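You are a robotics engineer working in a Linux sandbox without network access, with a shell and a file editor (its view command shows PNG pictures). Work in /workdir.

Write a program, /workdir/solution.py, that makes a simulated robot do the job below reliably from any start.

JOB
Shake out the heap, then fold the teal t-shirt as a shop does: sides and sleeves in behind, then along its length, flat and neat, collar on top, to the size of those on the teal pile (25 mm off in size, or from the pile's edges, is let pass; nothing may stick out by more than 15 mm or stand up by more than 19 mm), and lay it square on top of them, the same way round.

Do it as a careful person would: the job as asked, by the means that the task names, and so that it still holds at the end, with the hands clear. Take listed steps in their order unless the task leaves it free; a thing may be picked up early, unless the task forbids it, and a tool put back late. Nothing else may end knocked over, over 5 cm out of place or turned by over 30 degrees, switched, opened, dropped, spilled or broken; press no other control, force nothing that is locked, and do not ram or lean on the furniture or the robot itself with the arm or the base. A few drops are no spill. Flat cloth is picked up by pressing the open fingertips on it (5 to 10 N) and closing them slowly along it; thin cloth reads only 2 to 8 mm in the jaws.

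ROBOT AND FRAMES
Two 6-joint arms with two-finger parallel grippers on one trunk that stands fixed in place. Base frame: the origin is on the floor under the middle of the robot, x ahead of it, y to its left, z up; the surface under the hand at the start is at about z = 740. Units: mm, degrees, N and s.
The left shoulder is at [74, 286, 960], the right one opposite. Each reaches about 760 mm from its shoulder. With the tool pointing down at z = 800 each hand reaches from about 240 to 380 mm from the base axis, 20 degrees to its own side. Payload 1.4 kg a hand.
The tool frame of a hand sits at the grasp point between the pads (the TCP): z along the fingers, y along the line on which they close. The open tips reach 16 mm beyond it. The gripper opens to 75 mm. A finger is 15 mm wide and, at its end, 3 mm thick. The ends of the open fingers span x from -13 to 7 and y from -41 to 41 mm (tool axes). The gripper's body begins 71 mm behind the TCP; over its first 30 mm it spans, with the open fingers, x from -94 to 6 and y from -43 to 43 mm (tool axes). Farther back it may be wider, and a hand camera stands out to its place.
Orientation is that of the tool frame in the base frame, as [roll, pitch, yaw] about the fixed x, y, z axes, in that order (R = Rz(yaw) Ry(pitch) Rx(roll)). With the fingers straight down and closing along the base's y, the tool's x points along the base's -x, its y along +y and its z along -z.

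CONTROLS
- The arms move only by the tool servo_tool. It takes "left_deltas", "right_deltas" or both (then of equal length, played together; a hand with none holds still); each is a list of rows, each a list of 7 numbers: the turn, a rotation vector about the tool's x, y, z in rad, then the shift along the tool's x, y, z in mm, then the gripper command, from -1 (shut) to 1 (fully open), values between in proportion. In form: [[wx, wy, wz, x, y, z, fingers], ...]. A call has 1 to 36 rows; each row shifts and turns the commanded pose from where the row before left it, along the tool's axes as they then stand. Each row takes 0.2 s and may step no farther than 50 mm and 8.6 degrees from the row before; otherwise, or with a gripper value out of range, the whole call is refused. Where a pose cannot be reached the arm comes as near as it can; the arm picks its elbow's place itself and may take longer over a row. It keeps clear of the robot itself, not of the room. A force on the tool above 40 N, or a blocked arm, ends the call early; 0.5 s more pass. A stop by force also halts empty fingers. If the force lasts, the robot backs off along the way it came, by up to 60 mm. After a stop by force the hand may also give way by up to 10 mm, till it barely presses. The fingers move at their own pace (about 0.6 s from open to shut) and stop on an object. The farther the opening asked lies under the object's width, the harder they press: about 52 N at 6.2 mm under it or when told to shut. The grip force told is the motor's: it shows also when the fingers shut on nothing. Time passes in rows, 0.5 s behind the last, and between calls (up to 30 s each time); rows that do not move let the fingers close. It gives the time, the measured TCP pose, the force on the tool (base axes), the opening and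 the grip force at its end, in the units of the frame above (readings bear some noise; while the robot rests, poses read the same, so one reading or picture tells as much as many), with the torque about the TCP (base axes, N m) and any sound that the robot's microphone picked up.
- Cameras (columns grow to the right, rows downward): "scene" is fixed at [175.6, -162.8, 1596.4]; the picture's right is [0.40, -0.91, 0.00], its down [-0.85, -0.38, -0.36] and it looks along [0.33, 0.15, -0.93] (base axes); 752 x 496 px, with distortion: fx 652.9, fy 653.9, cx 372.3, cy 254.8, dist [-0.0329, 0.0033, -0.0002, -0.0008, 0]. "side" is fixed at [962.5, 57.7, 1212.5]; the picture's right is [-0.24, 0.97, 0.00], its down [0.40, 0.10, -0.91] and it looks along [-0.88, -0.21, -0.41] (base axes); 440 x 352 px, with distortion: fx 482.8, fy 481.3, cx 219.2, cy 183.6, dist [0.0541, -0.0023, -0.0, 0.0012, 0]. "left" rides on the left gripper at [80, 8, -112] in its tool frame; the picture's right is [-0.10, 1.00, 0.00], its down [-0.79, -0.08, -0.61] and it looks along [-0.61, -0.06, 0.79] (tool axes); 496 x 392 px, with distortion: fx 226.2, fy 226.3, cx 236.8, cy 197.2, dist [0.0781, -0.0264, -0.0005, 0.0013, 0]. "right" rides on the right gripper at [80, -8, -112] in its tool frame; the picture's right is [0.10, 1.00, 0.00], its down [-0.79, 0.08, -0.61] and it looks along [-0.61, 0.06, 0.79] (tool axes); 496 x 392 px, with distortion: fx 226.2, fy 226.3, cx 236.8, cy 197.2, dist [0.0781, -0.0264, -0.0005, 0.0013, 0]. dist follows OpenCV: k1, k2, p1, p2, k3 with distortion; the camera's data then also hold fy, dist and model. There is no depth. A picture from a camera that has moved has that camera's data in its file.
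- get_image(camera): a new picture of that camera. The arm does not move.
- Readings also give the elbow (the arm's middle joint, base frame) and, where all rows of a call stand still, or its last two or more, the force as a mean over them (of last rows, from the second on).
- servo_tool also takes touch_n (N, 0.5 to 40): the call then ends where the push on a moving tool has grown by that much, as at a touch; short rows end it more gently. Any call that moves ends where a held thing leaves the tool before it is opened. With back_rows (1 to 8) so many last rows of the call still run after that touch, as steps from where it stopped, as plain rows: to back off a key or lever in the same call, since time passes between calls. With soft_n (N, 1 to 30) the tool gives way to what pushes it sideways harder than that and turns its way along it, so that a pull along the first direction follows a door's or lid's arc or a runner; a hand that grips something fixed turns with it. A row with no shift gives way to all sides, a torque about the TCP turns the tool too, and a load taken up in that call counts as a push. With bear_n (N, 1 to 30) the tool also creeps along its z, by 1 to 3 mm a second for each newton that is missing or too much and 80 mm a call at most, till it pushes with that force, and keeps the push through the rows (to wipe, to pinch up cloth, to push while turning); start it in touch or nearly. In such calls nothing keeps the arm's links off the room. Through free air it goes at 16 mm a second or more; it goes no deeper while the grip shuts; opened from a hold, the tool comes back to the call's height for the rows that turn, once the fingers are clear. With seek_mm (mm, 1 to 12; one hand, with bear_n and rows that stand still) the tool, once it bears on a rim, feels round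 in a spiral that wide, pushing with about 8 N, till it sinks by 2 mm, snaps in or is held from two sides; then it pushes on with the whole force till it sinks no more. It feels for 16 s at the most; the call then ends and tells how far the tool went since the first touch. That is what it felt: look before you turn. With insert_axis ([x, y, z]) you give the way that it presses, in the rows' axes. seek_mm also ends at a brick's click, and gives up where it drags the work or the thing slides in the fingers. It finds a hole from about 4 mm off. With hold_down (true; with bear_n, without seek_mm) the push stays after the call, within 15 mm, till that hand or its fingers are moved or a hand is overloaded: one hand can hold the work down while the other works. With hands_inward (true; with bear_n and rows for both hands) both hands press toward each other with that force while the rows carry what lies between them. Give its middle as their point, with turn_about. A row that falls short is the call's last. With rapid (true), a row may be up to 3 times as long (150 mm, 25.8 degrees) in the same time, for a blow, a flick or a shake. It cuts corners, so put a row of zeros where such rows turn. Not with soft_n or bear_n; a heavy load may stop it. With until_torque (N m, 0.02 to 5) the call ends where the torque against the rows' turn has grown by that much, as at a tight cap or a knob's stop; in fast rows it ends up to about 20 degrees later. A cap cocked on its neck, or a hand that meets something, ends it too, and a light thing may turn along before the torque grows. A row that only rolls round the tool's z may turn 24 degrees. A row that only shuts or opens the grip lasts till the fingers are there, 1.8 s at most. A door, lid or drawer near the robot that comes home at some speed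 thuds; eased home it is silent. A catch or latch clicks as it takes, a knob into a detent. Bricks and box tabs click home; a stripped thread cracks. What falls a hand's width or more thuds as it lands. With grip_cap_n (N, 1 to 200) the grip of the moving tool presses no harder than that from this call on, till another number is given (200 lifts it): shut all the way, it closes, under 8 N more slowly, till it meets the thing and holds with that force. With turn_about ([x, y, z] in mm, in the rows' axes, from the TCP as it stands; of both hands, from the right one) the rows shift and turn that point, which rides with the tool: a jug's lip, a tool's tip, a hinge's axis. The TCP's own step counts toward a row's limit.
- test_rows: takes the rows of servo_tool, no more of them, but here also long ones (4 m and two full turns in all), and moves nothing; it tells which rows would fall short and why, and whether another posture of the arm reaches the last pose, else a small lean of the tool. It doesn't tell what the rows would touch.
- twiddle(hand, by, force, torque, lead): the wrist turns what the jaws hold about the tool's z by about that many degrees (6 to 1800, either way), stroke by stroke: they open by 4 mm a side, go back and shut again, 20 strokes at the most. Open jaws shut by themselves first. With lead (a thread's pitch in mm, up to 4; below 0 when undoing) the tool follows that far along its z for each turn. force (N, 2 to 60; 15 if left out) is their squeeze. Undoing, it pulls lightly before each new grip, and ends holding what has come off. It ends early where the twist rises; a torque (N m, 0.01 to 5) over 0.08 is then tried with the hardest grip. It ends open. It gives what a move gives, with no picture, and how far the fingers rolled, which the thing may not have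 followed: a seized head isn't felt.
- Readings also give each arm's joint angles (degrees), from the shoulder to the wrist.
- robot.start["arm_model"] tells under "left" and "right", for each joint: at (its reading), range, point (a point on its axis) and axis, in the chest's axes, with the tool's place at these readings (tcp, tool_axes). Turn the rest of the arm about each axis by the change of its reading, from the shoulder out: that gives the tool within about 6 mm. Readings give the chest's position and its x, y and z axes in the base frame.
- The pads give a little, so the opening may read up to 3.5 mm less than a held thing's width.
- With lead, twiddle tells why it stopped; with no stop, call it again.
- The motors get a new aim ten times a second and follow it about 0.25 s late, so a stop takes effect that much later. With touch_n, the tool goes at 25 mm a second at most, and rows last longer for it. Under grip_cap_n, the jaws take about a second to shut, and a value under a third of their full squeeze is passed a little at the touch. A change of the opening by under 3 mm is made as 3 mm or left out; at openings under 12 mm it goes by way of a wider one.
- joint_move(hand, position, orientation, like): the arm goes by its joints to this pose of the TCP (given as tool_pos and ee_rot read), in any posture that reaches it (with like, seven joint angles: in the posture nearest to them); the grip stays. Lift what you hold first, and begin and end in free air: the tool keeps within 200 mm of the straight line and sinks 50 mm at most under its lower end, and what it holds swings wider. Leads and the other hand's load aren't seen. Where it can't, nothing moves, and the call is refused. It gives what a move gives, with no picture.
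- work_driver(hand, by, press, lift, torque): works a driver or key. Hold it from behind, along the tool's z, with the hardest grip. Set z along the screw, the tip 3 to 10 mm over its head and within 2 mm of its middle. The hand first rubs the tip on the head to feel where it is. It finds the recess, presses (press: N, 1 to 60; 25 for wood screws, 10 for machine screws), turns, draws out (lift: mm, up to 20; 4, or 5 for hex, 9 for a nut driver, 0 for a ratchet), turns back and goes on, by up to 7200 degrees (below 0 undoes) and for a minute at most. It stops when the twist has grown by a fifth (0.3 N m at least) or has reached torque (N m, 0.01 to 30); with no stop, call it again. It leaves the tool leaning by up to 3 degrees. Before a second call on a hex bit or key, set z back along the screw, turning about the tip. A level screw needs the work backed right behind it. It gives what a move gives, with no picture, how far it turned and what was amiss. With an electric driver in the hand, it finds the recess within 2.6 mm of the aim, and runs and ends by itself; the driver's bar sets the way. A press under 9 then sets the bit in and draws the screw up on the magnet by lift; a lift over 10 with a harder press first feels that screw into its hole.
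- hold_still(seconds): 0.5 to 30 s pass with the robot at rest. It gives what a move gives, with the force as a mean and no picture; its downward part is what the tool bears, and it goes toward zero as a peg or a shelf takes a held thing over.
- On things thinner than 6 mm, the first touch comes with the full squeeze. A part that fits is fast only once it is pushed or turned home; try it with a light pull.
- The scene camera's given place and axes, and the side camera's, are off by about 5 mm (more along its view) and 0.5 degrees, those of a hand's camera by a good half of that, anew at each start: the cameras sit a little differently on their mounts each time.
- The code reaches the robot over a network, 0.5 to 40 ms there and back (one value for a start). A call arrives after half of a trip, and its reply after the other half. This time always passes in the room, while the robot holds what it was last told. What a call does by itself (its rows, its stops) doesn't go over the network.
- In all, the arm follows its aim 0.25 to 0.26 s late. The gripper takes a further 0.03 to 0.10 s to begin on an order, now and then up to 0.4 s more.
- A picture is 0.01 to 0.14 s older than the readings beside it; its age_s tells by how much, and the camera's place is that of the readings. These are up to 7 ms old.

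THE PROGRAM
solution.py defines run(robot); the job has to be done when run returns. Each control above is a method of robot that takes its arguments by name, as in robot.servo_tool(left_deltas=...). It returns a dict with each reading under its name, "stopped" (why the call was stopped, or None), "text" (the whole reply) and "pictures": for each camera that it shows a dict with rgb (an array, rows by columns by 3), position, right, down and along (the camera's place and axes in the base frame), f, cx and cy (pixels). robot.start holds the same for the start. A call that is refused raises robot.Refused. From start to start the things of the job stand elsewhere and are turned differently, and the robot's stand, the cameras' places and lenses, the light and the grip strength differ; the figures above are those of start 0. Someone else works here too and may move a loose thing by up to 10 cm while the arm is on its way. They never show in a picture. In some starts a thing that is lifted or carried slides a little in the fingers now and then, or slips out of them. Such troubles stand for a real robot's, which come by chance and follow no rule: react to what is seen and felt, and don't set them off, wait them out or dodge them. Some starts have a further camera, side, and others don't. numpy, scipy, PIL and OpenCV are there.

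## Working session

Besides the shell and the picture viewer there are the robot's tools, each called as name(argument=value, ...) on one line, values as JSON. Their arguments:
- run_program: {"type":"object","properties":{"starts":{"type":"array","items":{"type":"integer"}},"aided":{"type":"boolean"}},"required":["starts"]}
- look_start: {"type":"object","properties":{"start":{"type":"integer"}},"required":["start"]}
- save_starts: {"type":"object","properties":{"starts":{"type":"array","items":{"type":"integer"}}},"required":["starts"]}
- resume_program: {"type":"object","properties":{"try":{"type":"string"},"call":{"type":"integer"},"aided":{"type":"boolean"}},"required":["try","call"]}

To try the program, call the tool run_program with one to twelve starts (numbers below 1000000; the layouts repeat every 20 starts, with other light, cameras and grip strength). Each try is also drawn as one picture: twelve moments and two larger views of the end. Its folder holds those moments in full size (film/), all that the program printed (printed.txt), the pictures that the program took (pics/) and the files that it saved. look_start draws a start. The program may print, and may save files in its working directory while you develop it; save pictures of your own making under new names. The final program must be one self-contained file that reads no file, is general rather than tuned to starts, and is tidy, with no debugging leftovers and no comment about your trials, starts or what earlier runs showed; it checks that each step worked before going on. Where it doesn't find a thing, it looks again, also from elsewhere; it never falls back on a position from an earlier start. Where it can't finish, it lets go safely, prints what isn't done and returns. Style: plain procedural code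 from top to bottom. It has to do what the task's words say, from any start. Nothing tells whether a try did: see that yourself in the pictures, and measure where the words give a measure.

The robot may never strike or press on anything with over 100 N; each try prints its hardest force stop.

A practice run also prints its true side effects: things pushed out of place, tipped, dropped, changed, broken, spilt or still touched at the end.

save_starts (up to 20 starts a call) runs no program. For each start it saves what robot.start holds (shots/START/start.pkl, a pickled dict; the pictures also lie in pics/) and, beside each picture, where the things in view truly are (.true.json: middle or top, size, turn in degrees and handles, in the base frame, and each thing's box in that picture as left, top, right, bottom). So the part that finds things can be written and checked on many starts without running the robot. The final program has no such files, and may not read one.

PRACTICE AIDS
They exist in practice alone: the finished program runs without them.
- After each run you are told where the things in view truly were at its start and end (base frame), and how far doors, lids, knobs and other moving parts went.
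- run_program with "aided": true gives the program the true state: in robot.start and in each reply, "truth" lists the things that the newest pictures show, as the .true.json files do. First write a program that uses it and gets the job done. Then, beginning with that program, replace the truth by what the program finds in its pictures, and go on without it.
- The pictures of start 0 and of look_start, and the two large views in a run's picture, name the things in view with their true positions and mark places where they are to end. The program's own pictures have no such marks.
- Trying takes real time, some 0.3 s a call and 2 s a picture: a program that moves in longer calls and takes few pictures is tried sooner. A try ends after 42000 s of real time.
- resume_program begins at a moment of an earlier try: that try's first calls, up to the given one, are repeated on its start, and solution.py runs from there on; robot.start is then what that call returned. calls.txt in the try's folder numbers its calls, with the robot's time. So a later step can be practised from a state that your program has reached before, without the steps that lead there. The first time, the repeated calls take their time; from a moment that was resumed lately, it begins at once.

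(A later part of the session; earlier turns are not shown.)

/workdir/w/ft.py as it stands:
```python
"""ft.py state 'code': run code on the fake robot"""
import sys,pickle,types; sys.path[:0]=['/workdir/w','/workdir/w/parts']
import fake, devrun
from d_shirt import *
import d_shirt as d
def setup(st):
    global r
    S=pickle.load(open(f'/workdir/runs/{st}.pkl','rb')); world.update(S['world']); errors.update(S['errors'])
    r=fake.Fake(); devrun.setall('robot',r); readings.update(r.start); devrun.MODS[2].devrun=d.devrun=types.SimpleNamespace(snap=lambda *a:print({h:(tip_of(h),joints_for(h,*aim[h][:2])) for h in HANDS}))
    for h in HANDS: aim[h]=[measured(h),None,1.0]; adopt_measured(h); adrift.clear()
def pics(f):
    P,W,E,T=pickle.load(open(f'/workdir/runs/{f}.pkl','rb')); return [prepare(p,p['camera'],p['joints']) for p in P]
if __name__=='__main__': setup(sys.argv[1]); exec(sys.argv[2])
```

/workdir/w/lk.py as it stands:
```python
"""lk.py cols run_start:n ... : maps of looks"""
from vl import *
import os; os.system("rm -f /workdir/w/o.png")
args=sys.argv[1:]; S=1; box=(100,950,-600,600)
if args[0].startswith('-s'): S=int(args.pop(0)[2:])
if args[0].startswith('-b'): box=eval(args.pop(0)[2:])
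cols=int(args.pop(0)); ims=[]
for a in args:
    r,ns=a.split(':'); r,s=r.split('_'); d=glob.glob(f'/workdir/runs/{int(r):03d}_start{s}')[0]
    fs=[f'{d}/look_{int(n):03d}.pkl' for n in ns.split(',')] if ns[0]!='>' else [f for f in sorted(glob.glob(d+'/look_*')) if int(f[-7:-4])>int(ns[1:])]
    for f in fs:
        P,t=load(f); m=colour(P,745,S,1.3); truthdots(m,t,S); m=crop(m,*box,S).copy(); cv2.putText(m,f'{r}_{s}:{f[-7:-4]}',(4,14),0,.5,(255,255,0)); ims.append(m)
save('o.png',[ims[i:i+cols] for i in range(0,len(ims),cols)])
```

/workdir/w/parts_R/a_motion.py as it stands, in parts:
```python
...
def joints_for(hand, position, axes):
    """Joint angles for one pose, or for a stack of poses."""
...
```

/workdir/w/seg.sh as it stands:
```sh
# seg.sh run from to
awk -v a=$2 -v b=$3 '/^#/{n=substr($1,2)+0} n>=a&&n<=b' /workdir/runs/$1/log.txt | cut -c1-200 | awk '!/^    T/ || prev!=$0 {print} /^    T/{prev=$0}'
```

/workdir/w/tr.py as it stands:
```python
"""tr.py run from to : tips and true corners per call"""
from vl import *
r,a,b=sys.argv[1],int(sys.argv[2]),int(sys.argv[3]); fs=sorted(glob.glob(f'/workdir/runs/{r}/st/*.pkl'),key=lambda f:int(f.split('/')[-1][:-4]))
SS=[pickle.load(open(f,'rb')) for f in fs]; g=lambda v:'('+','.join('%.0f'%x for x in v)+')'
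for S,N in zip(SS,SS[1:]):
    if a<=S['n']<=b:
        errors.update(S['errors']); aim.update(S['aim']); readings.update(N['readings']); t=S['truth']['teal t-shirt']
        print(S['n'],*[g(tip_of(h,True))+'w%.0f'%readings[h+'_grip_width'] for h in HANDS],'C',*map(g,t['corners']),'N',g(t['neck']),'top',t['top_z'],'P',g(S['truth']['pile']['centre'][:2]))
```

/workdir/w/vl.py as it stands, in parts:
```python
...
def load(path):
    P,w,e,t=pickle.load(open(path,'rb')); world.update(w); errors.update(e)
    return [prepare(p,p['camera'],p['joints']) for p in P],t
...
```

View /workdir/w/o.png

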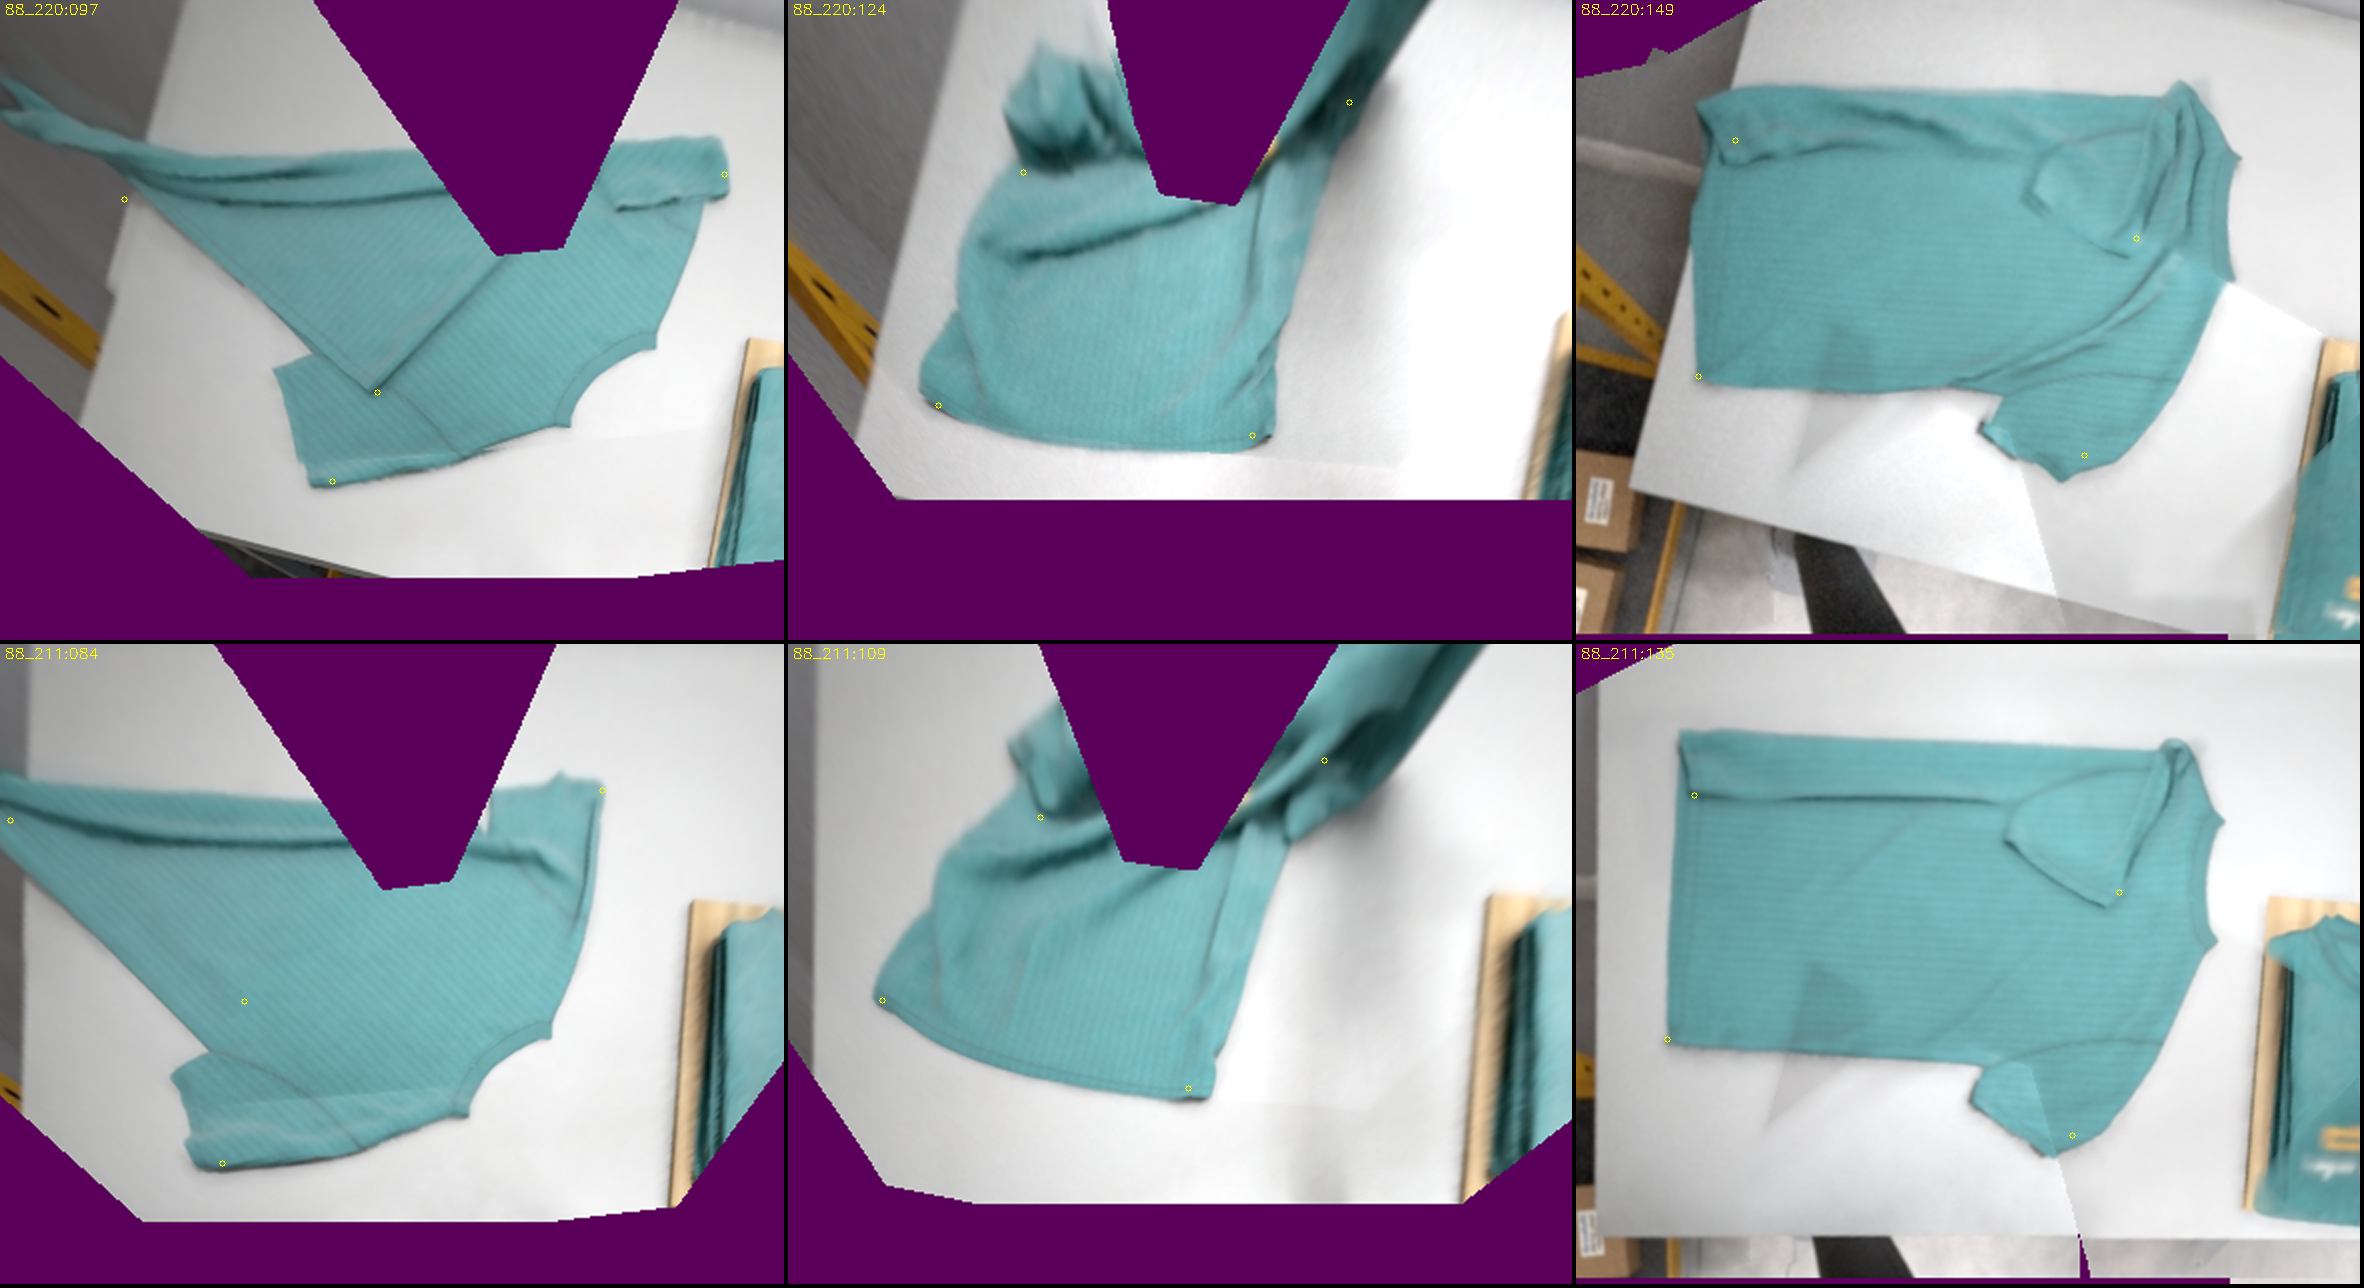

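```bash
cd /workdir/w; cat > ff.py <<'E'
import glob,re,os
args=[]
for f in sorted(glob.glob('../runs/0[789]*/log.txt')+glob.glob('../runs/1*/log.txt')):
    L=open(f).read().split('\n'); sh=None; w=None; out=''
    for i,l in enumerate(L):
        m=re.findall(r' w([\d.]+)',l)
        if l.startswith('#') and len(m)==2: w=m
        if l.startswith('sleeve'): sl=l.split(']')[0].split()[-1]
        if l.startswith('shoulders'): out=f'sh {float(l.split()[1]):.0f} {w}'
        if l.startswith('side '): out+=f' side {float(l.split()[1]):.0f} {w}'
        if l.startswith('LOOK'): n=l.split()[1]
        if l.startswith('inspect') and 'sh' in out:
            r=f.split('/')[2]; a=f"{int(r[:3])}_{r.split('start')[1]}:{n}"; args.append(a)
            print(a,out,[x[:4] for x in re.findall(r'\] ([\d.]+)',l)],L[i+1][:10],L[i+2][:60]); out=''
print(*args)
E
python3 ff.py; python3 lk.py -b250,900,-480,380 5 $(python3 ff.py | tail -1)
```

```text
74_86:121 sh 414 ['2.8', '3.5'] side 569 ['3.1', '3.5'] ['1.0', '0.68'] Traceback    File "solution.py", line 20, in run
74_97:120 sh 406 ['2.7', '3.1'] side 545 ['4.1', '2.9'] ['1.0', '0.55'] Traceback    File "solution.py", line 20, in run
75_86:121 sh 399 ['2.8', '4.2'] side 584 ['2.4', '3.8'] ['1.0', '0.55'] Traceback    File "solution.py", line 20, in run
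75_97:120 sh 416 ['2.4', '3.1'] side 570 ['2.6', '3.1'] ['1.0', '0.48'] Traceback    File "solution.py", line 20, in run
77_130:123 sh 387 ['2.9', '3.6'] side 597 ['3.6', '3.6'] ['1.0', '0.88'] print 0.0 fold [(162.0, -100), (131.0, -500)] slack [-13.5 -10.4] [670
79_144:121 sh 410 ['2.3', '3.8'] side 561 ['4.3', '3.8'] ['0.57', '0.93'] print 0.0 fold [(148.0, -100), (149.0, -500)] slack [-15.6  -3. ] [703
79_144:291 sh 366 ['3.5', '2.6'] side 596 ['3.8', '2.6'] ['0.61', '0.88'] print 0.30 #292 3r 426.9s 7R  |l 584,238,828 e5,-1,6 F6,-1,1 w50.5 |r 5
80_148:130 sh 411 ['3.3', '3.0'] side 612 ['2.3', '2.0'] ['0.67', '0.75'] fold_sides #131 1r 183.0s 1  |l 335,260,1113 e1,-1,2 F0,-0,1 w41.2
80_156:122 sh 402 ['3.4', '3.2'] side 600 ['4.0', '3.1'] ['1.0', '0.84'] print 0.0 fold [(158.0, -100), (134.0, -500)] slack [-10.8   5.8] [675
81_159:147 sh 404 ['2.9', '3.8'] side 624 ['3.1', '3.6'] ['0.76', '0.95'] fold_sides #148 1r 209.4s 1  |l 336,276,1102 e2,15,-9 F-1,-1,-1 w41.4
83_165:124 sh 410 ['2.6', '3.2'] side 604 ['3.2', '3.2'] ['1.0', '0.84'] print 0.0 fold [(137.0, -100), (134.0, -500)] slack [-5.  -9.9] [677. 
83_177:125 sh 425 ['2.2', '3.6'] side 610 ['2.9', '3.4'] ['0.77', '0.88'] print 0.0 fold [(172.0, -100), (151.0, -500)] slack [-19.4 -28.9] [663
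84_180:126 sh 414 ['2.9', '3.4'] side 599 ['3.6', '3.1'] ['1.0', '0.88'] print 0.0 fold [(146.0, -100), (140.0, -500)] slack [-10.3   0.2] [691
84_199:139 sh 407 ['2.9', '3.0'] side 628 ['3.9', '3.0'] ['1.0', '0.8'] print 0.0 fold [(175.0, -100), (169.0, -500)] slack [-13.1   1.1] [655
85_203:123 sh 414 ['3.1', '3.7'] side 607 ['4.0', '3.4'] ['1.0', '0.91'] print 0.0 fold [(161.0, -100), (153.0, -500)] slack [ 0.3 12.7] [682.1
85_213:234 sh 393 ['3.6', '2.5'] side 658 ['3.6', '2.5'] ['0.93', '0.95'] print 0.33 #235 2r 334.3s 6R  |l 576,298,832 e5,-2,12 F-1,0,1 w50.0 |r 
88_211:135 sh 411 ['3.4', '3.1'] side 618 ['3.6', '2.9'] ['1.0', '0.97'] print 0.0 fold [(163.0, -100), (159.0, -500)] slack [-4.7  6.9] [681.5
88_220:149 sh 429 ['2.2', '3.6'] side 607 ['4.8', '3.4'] ['0.91', '0.84'] print 0.0 fold [(145.0, -100), (140.0, -500)] slack [-15.9 -20.4] [701
74_86:121 74_97:120 75_86:121 75_97:120 77_130:123 79_144:121 79_144:291 80_148:130 80_156:122 81_159:147 83_165:124 83_177:125 84_180:126 84_199:139 85_203:123 85_213:234 88_211:135 88_220:149
```

View /workdir/w/o.png

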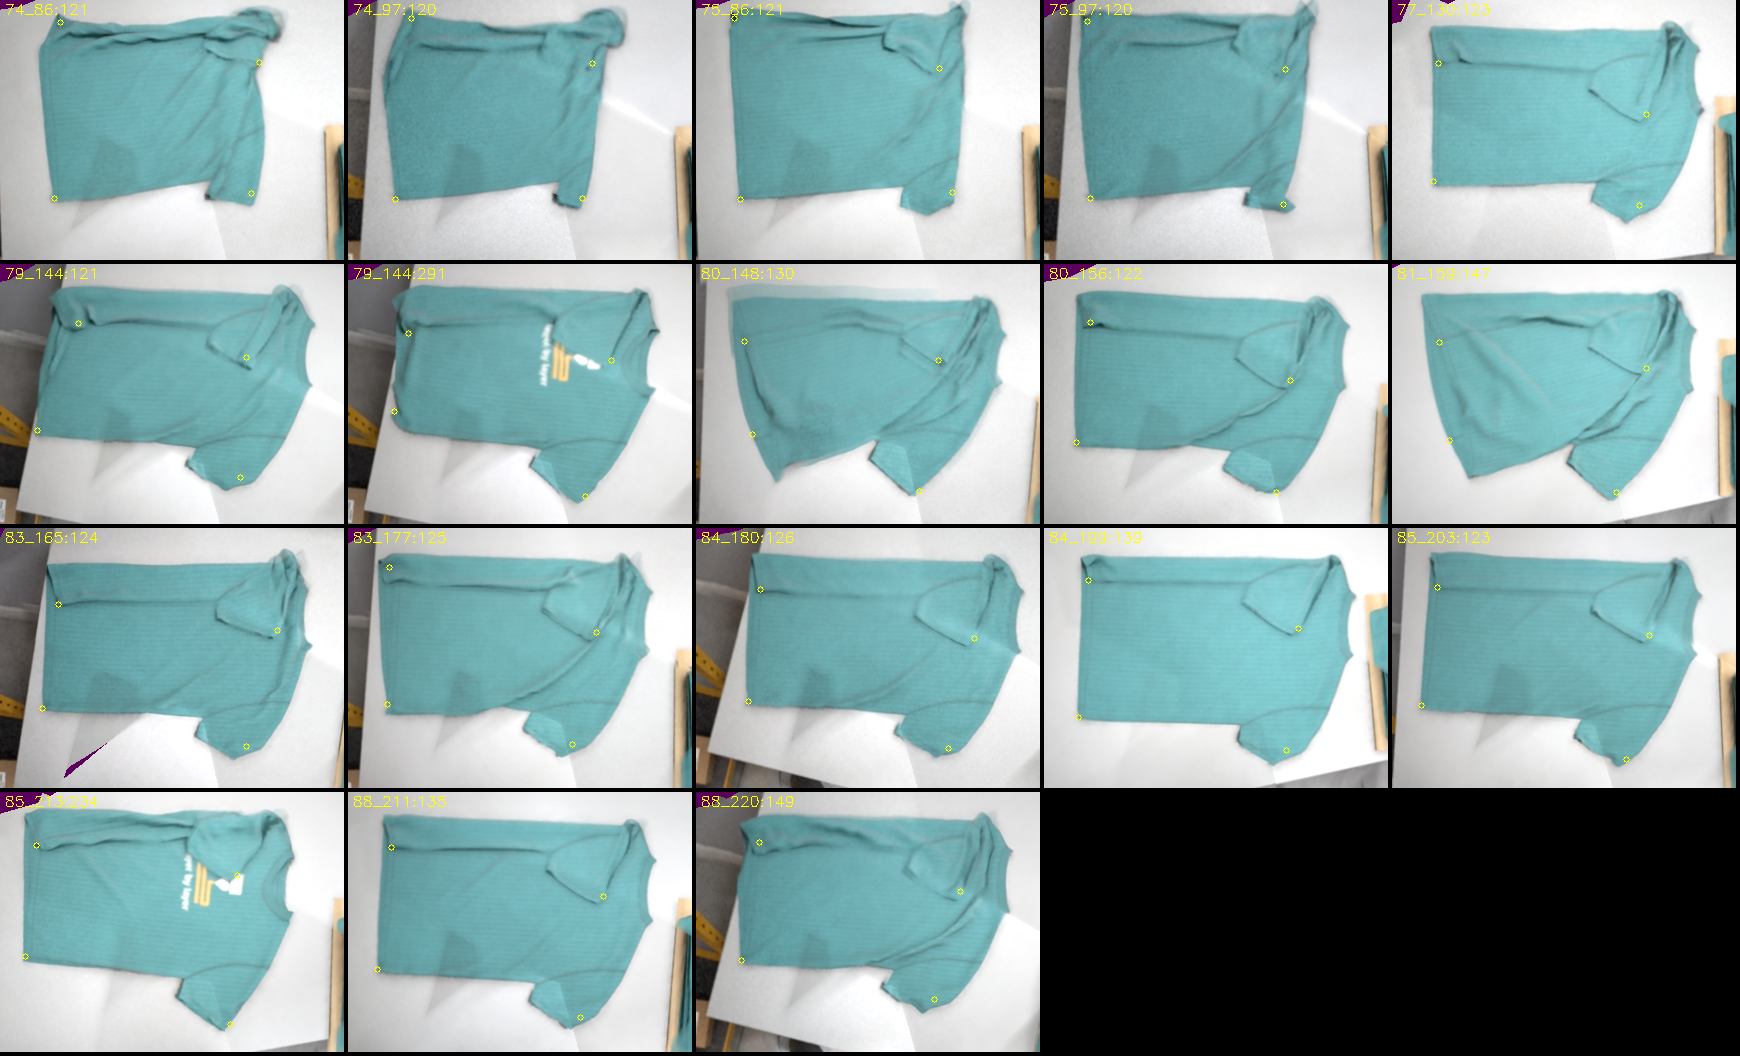

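```bash
cd /workdir/w; python3 sc.py 760 88_211:180,183,186,189; python3 tr.py 088_start211 178 192; cat sc.py
```

```text
88_211 [ 193.2  -30.7 1643.9]
88_211 [ 193.2  -30.7 1643.9]
88_211 [ 193.2  -30.7 1643.9]
88_211 [ 193.2  -30.7 1643.9]
178 (337,-79,790)w1 (517,-225,794)w3 C (650,385,750) (322,-135,769) (529,-243,784) (872,215,751) N (395,-177,772) top 812.0 P (422,-578)
181 (487,105,797)w1 (674,-36,796)w3 C (650,385,750) (386,36,758) (615,-142,750) (873,214,750) N (554,9,800) top 830.0 P (422,-578)
184 (500,106,751)w1 (685,-30,756)w3 C (650,386,749) (392,35,762) (624,-138,751) (874,214,750) N (569,23,785) top 795.0 P (422,-578)
187 (337,110,750)w1 (347,-84,753)w3 C (636,204,751) (208,136,754) (250,-148,750) (667,-77,751) N (310,15,784) top 804.0 P (422,-578)
190 (340,110,755)w0 (349,-84,757)w3 C (636,204,751) (204,137,754) (250,-147,750) (667,-77,751) N (309,18,782) top 806.0 P (422,-578)
191 (341,111,754)w42 (349,-84,757)w3 C (638,203,751) (187,131,754) (252,-148,750) (665,-77,751) N (301,19,779) top 802.0 P (422,-578)
192 (337,113,935)w42 (349,-84,757)w3 C (638,203,751) (186,131,754) (252,-148,750) (665,-77,751) N (301,19,777) top 805.0 P (422,-578)
"""sc.py z run:n,n ... : rectified scene snaps -> o.png"""
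from vl import *
def scene(run,n):
    r,s=run.split('_'); d=f'/workdir/runs/{int(r):03d}_start{s}'
    cal=glob.glob(f'/workdir/runs/*_start{s}/cal.pkl')[0]
    p=dict(pickle.load(open(cal,'rb'))[0][0]); S=pickle.load(open(sorted(glob.glob(d+'/st/*.pkl'),key=lambda f:abs(int(f.split('/')[-1][:-4])-n))[0],'rb'))
    errors.update(S['errors']); world.update(S['world']); aim.update(S['aim'])
    p['rgb']=cv2.imread(f'{d}/snap_{n:03d}_scene.png')[...,::-1]
    return prepare(p,'scene')
if __name__=='__main__':
    z=float(sys.argv[1]); T=[]
    for a in sys.argv[2:]:
        run,ns=a.split(':')
        for n in ns.split(','):
            p=scene(run,int(n)); im=img(in_picture(p,'colour',MAP_XY,z).clip(0,9)**0.7*1.0,2); im=crop(im,200,850,-260,320,2).copy()
            cv2.putText(im,f'{run}:{n}',(2,12),0,0.45,(255,255,0)); T.append(im); print(run,eye(p)[0])
    save('o.png',[T[i:i+4] for i in range(0,len(T),4)])
```

View /workdir/w/o.png

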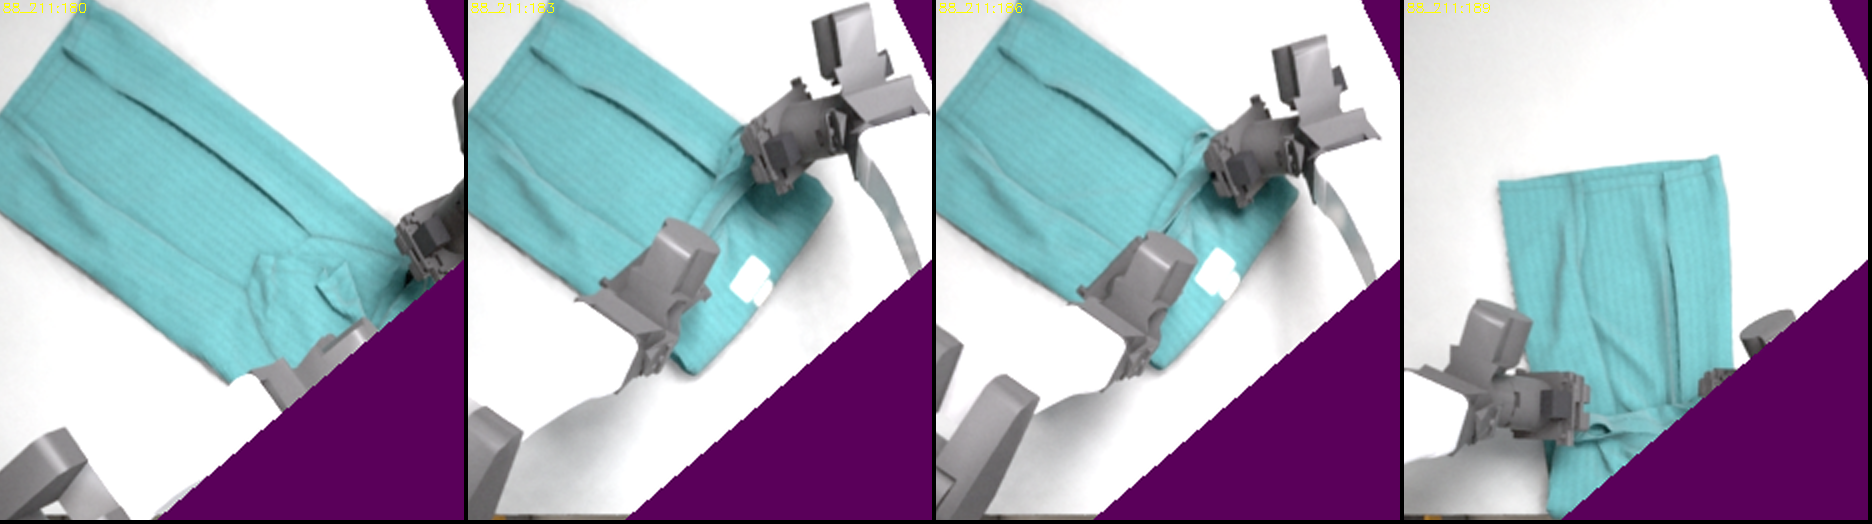

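```bash
cd /workdir; grep -H "^overlap\|^stroke\|^follow\|^packet\|^JUDGE\|^pile" runs/08[0-5]*/log.txt | cut -c6-250; sh w/seg.sh 088_start220 236 247 | cut -c1-200;  sh w/seg.sh 088_start220 36 44 | cut -c1-200; sh w/seg.sh 088_start211 25 30 | cut -c1-200; grep -h "^#28" runs/088_start220/log.txt
```

```text
080_start156/log.txt:follow [681.   33.7 -90. ] [683.5  39.5 -86.8] 0.9710144927536232
080_start156/log.txt:stroke {'left': -107.57157590809808, 'right': 130.42944141425758} -320.0 [620.9 106.5 -34.6] [683.5  39.5 -89. ] 68.0
080_start156/log.txt:packet [446.5  42.3  -3.4] [335.7 292. ] [282.0, 290.0, 282.0, 272.0]
080_start156/log.txt:packet [606.8  35.1  -4.4] [344. 297.] [281.0, 294.0, 283.0, 270.5]
080_start156/log.txt:follow [606.8  35.1  -4.4] [607.2  36.3  -4.6] 0.9736842105263158
080_start156/log.txt:JUDGE corners [[-147, 138, 24], [-149, -141, 15], [166, -126, 9], [168, 149, 8]] neck [195, -11, -10] middle [6, 4, 12] top 36.0 own [[122, 56, 8], [116, -65, 6], [79, 53, 13], [59, 11, 5]] pile in board [-29.7   4.2] 1.4091
083_start165/log.txt:follow [684.7  22.4 -90. ] [689.2  39.3 -88. ] 0.7222222222222222
083_start165/log.txt:stroke {'left': -114.8163704308917, 'right': 134.69443962538332} -320.0 [614.8 104.2 -30.8] [689.2  39.3 -87. ] 68.0
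083_start165/log.txt:packet [449.7  20.1   5.9] [367.5 305.5] [287.0, 295.0, 292.0, 276.5]
083_start165/log.txt:packet [601.4  13.6  10.4] [377.5 308.4] [282.5, 298.0, 295.0, 277.5]
083_start165/log.txt:follow [601.4  13.6  10.4] [601.4  13.2  10.4] 0.8956521739130435
083_start165/log.txt:JUDGE corners [[161, 139, 6], [-168, 134, 21], [-172, -146, 28], [183, -160, 12]] neck [204, 1, -17] middle [-5, -4, 11] top 38.0 own [[99, 60, 13], [51, -61, 5], [123, -50, 7], [11, 30, 7]] pile in board [-6.8  4. ] 1.48556
083_start177/log.txt:follow [682.6  39.1 -90. ] [685.   37.  -90.5] 0.9552238805970149
083_start177/log.txt:stroke {'left': -109.77781380870515, 'right': 130.13005111528116} -320.0 [625.6 111.1 -37.6] [685.   37.  -90.4] 68.0
084_start180/log.txt:follow [693.8   7.1 -90. ] [700.4  -3.1 -91.7] 0.9594594594594594
084_start180/log.txt:stroke {'left': -109.14081469102928, 'right': 128.9106589784807} -320.0 [631.1  79.  -37.9] [700.4  -3.1 -91.9]
084_start180/log.txt:overlap -40 63.0 0.0
084_start180/log.txt:overlap 14.0 90.0 0.0
084_start180/log.txt:overlap 32.0 {'left': 0.0, 'right': 0.0}
084_start180/log.txt:overlap (119.0, -0.03551797040169181)
084_start180/log.txt:packet [440.    4.4  -0.8] 117.0 -0.02959830866807705 [[-144, -144, -144, -144, -145, -145, -146, -147, -147, -147, -144, -144, -143, -134], [144, 144, 144, 144, 148, 143, 147, 145, 144, 148, 143, 141, 139, 137]]
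084_start199/log.txt:follow [654.1  -3.7 -90. ] [658.3  22.5 -80.3] 0.5068493150684932
084_start199/log.txt:stroke {'left': -109.6807991955897, 'right': 128.79023364449765} -320.0 [596.1  72.  -36.6] [658.3  22.5 -85.4]
084_start199/log.txt:overlap -40 73.0 0.4828426439803037
084_start199/log.txt:overlap -1.0 96.0 -0.28784849929592443
084_start199/log.txt:overlap 5.0 {'left': 0.16199659671018454, 'right': -0.16199659671018454}
084_start199/log.txt:overlap (99.0, -0.01397779758528467)
084_start199/log.txt:packet [378.9  -5.9   3.9] 100.0 0.019699812382739258 [[-138, -137, -138, -139, -140, -140, -141, -142, -142, -143, -143, -143, -141, -126], [138, 138, 138, 138, 138, 136, 136, 137, 138, 139, 139, 140, 141, 133]]
084_start199/log.txt:packet [620.7   3.5   3.8] 99.5 0.019274136715995368 [[-143, -144, -146, -147, -146, -144, -142, -140, -139, -140, -140, -138, -138, -126], [142, 144, 144, 144, 143, 143, 143, 144, 144, 144, 143, 142, 142, 132]]
085_start203/log.txt:follow [650.7  -7.7 -90. ] [647.8  34.8 -76.1] 0.6486486486486487
085_start203/log.txt:stroke {'left': -104.86494498042289, 'right': 125.53641019386944} -320.0 [591.1  63.8 -37.9] [647.8  34.8 -82.3]
085_start203/log.txt:overlap -40 57.5 3.5102157409200148
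085_start203/log.txt:overlap 22.25 87.5 -0.5753804496557157
085_start203/log.txt:overlap 45.25 {'left': 2.4125815791892022, 'right': -2.4125815791892022}
085_start203/log.txt:overlap (93.5, 0.021217154938084952)
085_start203/log.txt:packet [430.4  -3.8  10.7] 98.0 -0.024312896405919913 [[-144, -145, -145, -145, -146, -146, -146, -145, -142, -140, -137, -132, -131, -130], [129, 143, 143, 141, 140, 140, 145, 144, 140, 139, 137, 135, 131, 127]]
085_start203/log.txt:packet [447.1   9.2  -0.9] 97.0 -0.04824826336454219 [[-144, -145, -145, -145, -145, -145, -145, -143, -140, -138, -135, -131, -130, -130], [130, 142, 144, 143, 141, 141, 141, 140, 139, 138, 137, 134, 130, 127]]
085_start203/log.txt:packet [626.7  15.7  -3.2] 95.5 -0.10435540069686362 [[-143, -142, -143, -142, -142, -143, -144, -144, -141, -139, -135, -129, -131, -131], [118, 143, 143, 145, 142, 142, 142, 141, 140, 139, 137, 134, 131, 128]]
085_start203/log.txt:follow [626.7  15.7  -3.2] [626.5  15.7  -3.2] 1.0
085_start203/log.txt:JUDGE corners [[-146, 152, 33], [-196, -131, 13], [145, -124, 22], [147, 130, 18]] neck [163, 17, 2] middle [-22, 0, 14] top 41.0 own [[90, 13, 12], [46, -62, 6], [68, 47, 30], [30, -17, 13]] pile in board [-6.7  4.2] 0.7889
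085_start203/log.txt:pile [-1.9 23.6 23.4 16.4] 100.0 0.1810975609756095
085_start213/log.txt:follow [646.9  10.4 -90. ] [653.   30.3 -86.2] 0.9436619718309859
085_start213/log.txt:stroke {'left': -99.85981095567871, 'right': 118.93738893188623} -320.0 [590.2  82.9 -37.4] [653.   30.3 -86.5]
085_start213/log.txt:overlap -40 100.0 9.138377377043035
085_start213/log.txt:overlap -40.0 102.5 6.867508067073346
085_start213/log.txt:overlap -40.0 {'left': 12.543057491289272, 'right': -12.543057491289272}
085_start213/log.txt:overlap (104.0, 0.053358722956000276)
085_start213/log.txt:packet [350.9   7.8   4.1] 104.5 0.05647840531561436 [[-155, -156, -152, -144, -144, -145, -147, -148, -148, -148, -148, -148, -148, -135], [155, 154, 155, 155, 154, 154, 155, 155, 156, 158, 157, 149, 147, 143]]
085_start213/log.txt:packet [615.3  35.6   1.6] 103.0 0.08461538461538448 [[-153, -154, -155, -153, -151, -149, -149, -148, -147, -146, -147, -146, -147, -136], [149, 154, 155, 154, 154, 153, 153, 153, 154, 156, 157, 151, 146, 145]]
#236 40r 305.2s 4R  |r 403,-250,1041 e-1,1,0 F-1,-0,-0 w0.0
    T [[697, 245, 815], [384, 60, 742], [671, -194, 759], [462, -153, 741]] neck [690, -424, 751] open 0.47 top 838.0
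PEEK 237
sleeve [1025.9  138.7  -34.3] 0.5544554455445545
#238 43r 306.4s 1  |l 716,246,830 e1,-5,5 F-4,-0,-0 w40.9
#239 9r 307.7s 4  |l 714,248,943 e-2,-2,-6 F-5,0,-2 w40.9
#240 3r 309.7s 7R  |l 340,266,1112 e5,5,1 F2,-0,2 w40.9 |r 339,-299,1112 e2,1,1 F1,0,2 w0.0
#241 2r 310.4s 0  |l 339,266,1111 e5,4,-0 F1,0,2 w40.9 |r 339,-300,1112 e2,0,1 F0,0,1 w0.0
neck [1068.6  106.2  -39.6] 0.34782608695652173 [-12.5  -7.2]
take_shoulders: the left hand cannot reach [ 521. -237.  758.]
#242 2r 311.1s 1  |l 339,266,1111 e5,4,-0 F-0,0,2 w40.9
#243 2r 311.9s 1  |l 338,262,1138 e4,1,-3 F-0,-0,-3 w40.9
#244 2r 312.8s 1  |r 338,-300,1112 e1,-0,1 F-1,1,-0 w41.2
#245 2r 313.5s 1  |r 340,-299,1137 e3,1,-3 F0,-0,-1 w41.2
#246 1r 314.4s 2  |l 336,262,1111 e1,0,-1 F2,-0,2 w40.9
#247 1r 315.4s 2  |r 336,-299,1115 e-1,1,4 F1,-0,2 w41.2
#36 1r 41.8s 0  |l 334,261,1108 e-0,-0,-3 F-0,1,-1 w41.2 |r 338,-301,1109 e1,-1,-2 F2,0,2 w41.0
board [ 360.4 -515.5  -13.7] goal [ 315. -649.    0.]
#37 2r 43.3s 4R  |r 428,-344,825 e1,-1,4 F-2,-0,1 w0.0
#38 2r 44.2s 2  |r 429,-344,774 e3,-2,5 F1,1,1 w0.0
#39 2r 45.3s 3  |r 430,-343,756 e4,-1,10 F-1,-0,4 w0.0
#40 4r 48.5s 13  |r 366,-475,756 e43,18,12 F3,7,10 w0.0
#41 2r 50.0s 5  |r 333,-474,934 e-1,6,-7 F-1,1,-1 w0.0
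#42 1r 51.3s 4R  |r 337,-299,1109 e-0,1,-2 F-2,-1,-3 w0.0
#43 1r 52.1s 0  |l 334,261,1108 e-0,-0,-3 F-0,0,-2 w41.2 |r 337,-300,1110 e0,-0,-2 F-1,0,-2 w0.0
#44 2r 54.4s 9R  |l 468,168,1034 e-3,-1,1 F-2,-1,-1 w0.0 |r 350,-115,1104 e-1,-0,4 F0,-0,1 w0.0
#25 20r 29.9s 5R  |r 546,-340,819 e2,-2,-1 F-2,-0,1 w0.0
#26 1r 30.8s 2  |r 549,-339,776 e5,-1,8 F3,1,0 w0.0
#27 3r 31.9s 3  |r 548,-338,754 e3,0,9 F0,-1,1 w0.0
#28 7r 34.3s 9  |r 505,-430,755 e26,21,11 F3,5,5 w0.0
#29 3r 35.8s 5  |r 486,-430,936 e-2,4,-5 F-3,2,-1 w0.0
#30 3r 37.2s 4R  |r 332,-302,1112 e-5,-2,1 F-2,0,0 w0.0
#28 3r 33.8s 13 stopped in row 8 (right hand): the force on the tool passed its limit at 40 N (the readings are from after the stop); the commanded pose is now the measured one |r 415,-385,757 e93,107,13 F-2,0,0 w0.0
```

```bash
cd /workdir/w; grep -A16 "^def push_board" parts_Q/c_hands.py; grep -n "SAG" parts_Q/*.py parts_P/*.py | head; cat > t_fr.py <<'E'
"""joint lag statistics"""
from vl import *
import sys
rows=[]
for d in sorted(glob.glob('/workdir/runs/08[3-8]_*')):
    fs=sorted(glob.glob(d+'/st/*.pkl'),key=lambda f:int(f.split('/')[-1][:-4])); SS=[pickle.load(open(f,'rb')) for f in fs]
    E={h:[] for h in HANDS}
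    for S,N in zip(SS,SS[1:]):
        for h in HANDS:
            r=N['readings']; q=joints_for(h,*S['aim'][h][:2]); m=joints_for(h,np.array(r[h+'_tool_pos']),Rotation.from_euler('xyz',r[h+'_ee_rot'],degrees=True).as_matrix())
            if h not in S['holding'] and r[h+'_tool_pos'][2]>768 and r[h+'_tool_pos'][2]<1000 and np.abs(m-q).max()<5: E[h].append(m-q)
    for h in HANDS:
        e=np.array(E[h])
        if len(e)>8: print(d[-12:],h[0],len(e),np.percentile(e,10,axis=0).round(2).tolist(),np.percentile(e,90,axis=0).round(2).tolist())
E
python3 t_fr.py
```

```text
def push_board(board, goal):
    """One push with shut fingers; where it can, the hand leans away from the pile."""
    for side, start, contact, end in push_lines(board, goal):
        hand = "left" if start[1] + end[1] > -150 else "right"
        for heading, lean, roll, most in ((board[2] + 90 * side, 20, -90 * side * SIDE[hand], 3), (board[2], 0, 0, 8)):
            if all(awkwardness(hand, at_height(point, TABLE_Z), heading, 5, lean, roll) < most for point in (start, end)):
                hover({hand: start}, {hand: heading}, -1, 5, lean, roll)
                carry({hand: [at_height(point, TABLE_Z + 1) for point in (start, end)]}, {hand: heading}, 15, 5, lean)
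                carry({hand: [at_height(end + start - contact, TABLE_Z + z) for z in (10, 190)]}, firmness=3, lean=lean)
                retire([hand])
                return
    raise Trouble("the board's edge is out of reach")


def move_board(goal, good=lambda pose: False):
    """Pushes the board towards a goal till it is seen in a good place."""
    for _ in range(9):
parts_Q/a_motion.py:19:SAG = 3.0   # how far a hand comes to rest below its command
parts_Q/a_motion.py:190:        readings.update(robot.joint_move(hand=hand, position=(position + SAG * UP).tolist(),
parts_P/a_motion.py:19:SAG = 3.0   # how far a hand comes to rest below its command
parts_P/a_motion.py:194:        readings.update(robot.joint_move(hand=hand, position=(position + SAG * UP).tolist(),
083_start165 l 58 [-0.44, -2.43, -2.52, -1.09, -0.42, -0.74] [0.41, 0.87, 0.9, 2.11, 0.78, 0.39]
083_start165 r 55 [-0.62, -1.36, -1.99, 0.35, -0.62, -0.66] [0.25, 0.87, 0.14, 2.23, 0.49, 0.36]
083_start177 l 24 [-0.4, -1.45, -1.9, 0.32, -0.29, -0.57] [0.07, 0.48, 0.67, 1.65, 0.28, 0.26]
083_start177 r 26 [-0.26, -1.49, -1.45, -0.0, -0.48, -0.3] [0.21, 0.23, 1.06, 1.33, 0.55, 0.53]
084_start180 l 26 [-0.25, -1.48, -1.85, 0.36, -0.4, -0.41] [0.4, 0.61, 0.2, 1.49, 0.43, 0.32]
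084_start180 r 28 [-0.31, -1.7, -1.49, 0.19, -0.45, -0.36] [0.27, 0.38, 0.55, 1.84, 0.74, 0.2]
084_start199 l 34 [-0.49, -1.85, -2.39, 0.03, -0.87, -0.62] [0.21, 0.25, 0.69, 1.93, 0.54, 0.19]
084_start199 r 47 [-0.22, -2.05, -1.87, -0.41, -0.42, -0.33] [0.3, 0.9, 1.22, 1.72, 0.42, 0.41]
085_start203 l 63 [-0.52, -1.66, -2.73, 0.37, -0.36, -0.49] [0.52, 0.21, -0.07, 2.64, 0.88, 0.4]
085_start203 r 54 [-0.96, -1.55, -2.66, 0.5, -0.45, -0.83] [0.23, 0.76, 0.03, 2.59, 0.58, 0.38]
085_start213 l 39 [-0.32, -1.48, -2.51, 0.24, -0.42, -0.52] [0.4, 1.25, 0.7, 1.88, 0.42, 0.33]
085_start213 r 102 [-0.54, -1.86, -2.44, -0.43, -0.59, -0.58] [0.36, 0.76, 1.27, 1.89, 0.46, 0.42]
086_start203 r 11 [-0.33, -0.82, -1.77, -0.96, -0.07, -0.32] [0.14, 0.27, 2.08, 1.06, 0.4, 0.41]
088_start211 l 22 [-0.5, -1.29, -0.65, -0.59, -0.85, -0.55] [0.22, 0.56, 1.46, 0.45, 0.41, 0.31]
088_start211 r 23 [-0.38, -1.02, -0.8, -0.84, -0.42, -0.66] [0.44, 0.21, 1.51, 0.7, 0.53, 0.49]
088_start220 l 22 [-0.3, -1.28, -1.75, -0.59, -0.56, -0.39] [0.2, 0.61, 1.31, 1.0, 0.38, 0.16]
088_start220 r 28 [-0.28, -1.29, -1.02, -0.7, -0.74, -0.47] [0.36, 0.99, 1.9, 0.62, 0.61, 0.41]
```

```bash
cd /workdir; python3 w/ft.py 088_start220/st/188 "d.look=lambda:pics('088_start220/look_188'); retire(HANDS); fold_length()" 2>&1 | tail -14; cd w; python3 - <<'E'
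from vl import *
L=pickle.load(open('layouts.pkl','rb'))
for k in (L if isinstance(L,dict) else range(len(L))): print(k,L[k])
E
grep -H "^swing\|^end " ../runs/08*/log.txt | cut -c9-100; python3 lk.py -b150,950,-480,420 4 80_156:154 83_165:155 83_177:157 84_180:157 84_199:171 85_203:155 88_211:173 88_220:188
```

```text
Traceback (most recent call last):
  File "/workdir/w/ft.py", line 13, in <module>
    if __name__=='__main__': setup(sys.argv[1]); exec(sys.argv[2])
                                                 ~~~~^^^^^^^^^^^^^
  File "<string>", line 1, in <module>
  File "/workdir/w/parts/d_shirt.py", line 454, in fold_length
    print("lane", lane, ends, chest, hem, np.ptp(side_edges(field, hem, -50)))
                                                 ~~~~~~~~~~^^^^^^^^^^^^^^^^^
  File "/workdir/w/parts/d_shirt.py", line 352, in side_edges
    return (-FOLD - edge_at(field, pose, (-FOLD, y + span), (-FOLD, y - span)),
                    ~~~~~~~^^^^^^^^^^^^^^^^^^^^^^^^^^^^^^^^^^^^^^^^^^^^^^^^^^^
  File "/workdir/w/parts/d_shirt.py", line 107, in edge_at
    raise Trouble("an edge of the shirt is not where it should be")
a_motion.Trouble: an edge of the shirt is not where it should be
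12 ('073_start32', array([ 645.8, -154.6,   14.2]), array([ 545.7, -381.9,   13.3]))
0 ('084_start180', array([ 552.1, -422.3,  -14.7]), array([ 360.5, -518.4,  -13.7]))
7 ('024_start27', array([ 521.1, -408.8,  -11.6]), array([ 331.1, -579.4,    1.1]))
5 ('083_start165', array([ 523.9, -398.8,   -8.8]), array([ 344.6, -548.9,  -11.6]))
13 ('079_start133', array([ 644.1, -194.8,    9.7]), array([ 575.5, -345.1,   16.6]))
6 ('075_start86', array([ 602. , -309. ,    2.1]), array([ 434.1, -491.6,    3.7]))
18 ('069_start58', array([ 631.1, -211.8,   10.3]), array([ 510.9, -418.8,   19.1]))
1 ('073_start81', array([ 540.1, -380.7,   -7.4]), array([ 363.4, -506.4,   -8.6]))
17 ('083_start177', array([ 579.1, -367.7,   -4. ]), array([ 415.8, -531.1,    5.1]))
2 ('076_start102', array([ 562.8, -366.1,   -3.8]), array([ 391.4, -537.7,    4.2]))
15 ('076_start115', array([ 583.2, -309.6,    0.5]), array([ 411.2, -526.5,    4.9]))
4 ('079_start144', array([ 535.3, -421.7,  -11.7]), array([ 343.8, -599. ,   -5.1]))
10 ('077_start130', array([ 646.1, -223.7,    7.5]), array([ 502. , -397.4,   14.7]))
8 ('080_start148', array([ 550.5, -332. ,   -1.2]), array([ 397.7, -527.4,   -7.8]))
16 ('080_start156', array([ 617.6, -292.9,    2.3]), array([ 475.3, -472.5,   -7.6]))
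19 ('084_start199', array([ 662.9, -172.7,   12.2]), array([ 540. , -371.2,   19.2]))
9 ('cal_29.pkl', array([ 536.8, -385. ,   -7.5]), array([ 362.6, -573.9,  -10.6]))
14 ('cal_34.pkl', array([ 650.3, -170.8,   12.3]), array([ 518.2, -383.6,    9.4]))
080_start156/log.txt:swing [789.  262.7 -42.8]
080_start156/log.txt:end [734.8 309.4 -34. ] 0.7176470588235294
080_start156/log.txt:end [743.7 296.8 -31.2] 0.9736842105263158
083_start165/log.txt:swing [761.8 245.5 -39.3]
083_start165/log.txt:end [716.9 282.6 -30.8] 0.6588235294117647
083_start165/log.txt:end [720.3 263.7 -30.6] 0.7272727272727272
083_start177/log.txt:swing [802.6 254.4 -46.7]
083_start177/log.txt:end [805.1 271.4 -43.2] 0.6823529411764706
083_start177/log.txt:end [764.2 295.6 -34.1] 0.8
084_start180/log.txt:swing [803.6 210.  -46.4] 0
084_start180/log.txt:end [773.8 232.  -40.5] 0.7176470588235294
084_start199/log.txt:swing [793.8 249.8 -44.1] 0
084_start199/log.txt:end [769.4 268.3 -40.4] 0.7469879518072289
085_start203/log.txt:swing [809.5 255.6 -46.8] 0
085_start203/log.txt:end [790.  273.1 -42.3] 0.8705882352941177
085_start213/log.txt:swing [801.7 259.  -47.3] 0
085_start213/log.txt:end [815.3 257.6 -46.1] 0.6705882352941176
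088_start211/log.txt:swing [803.2 259.1 -45.9] 0
088_start211/log.txt:end [776.6 290.9 -40.7] 0.7294117647058823
088_start220/log.txt:swing [816.  222.5 -50.1] 0
088_start220/log.txt:end [802.2 250.3 -44.2] 0.5411764705882353
```

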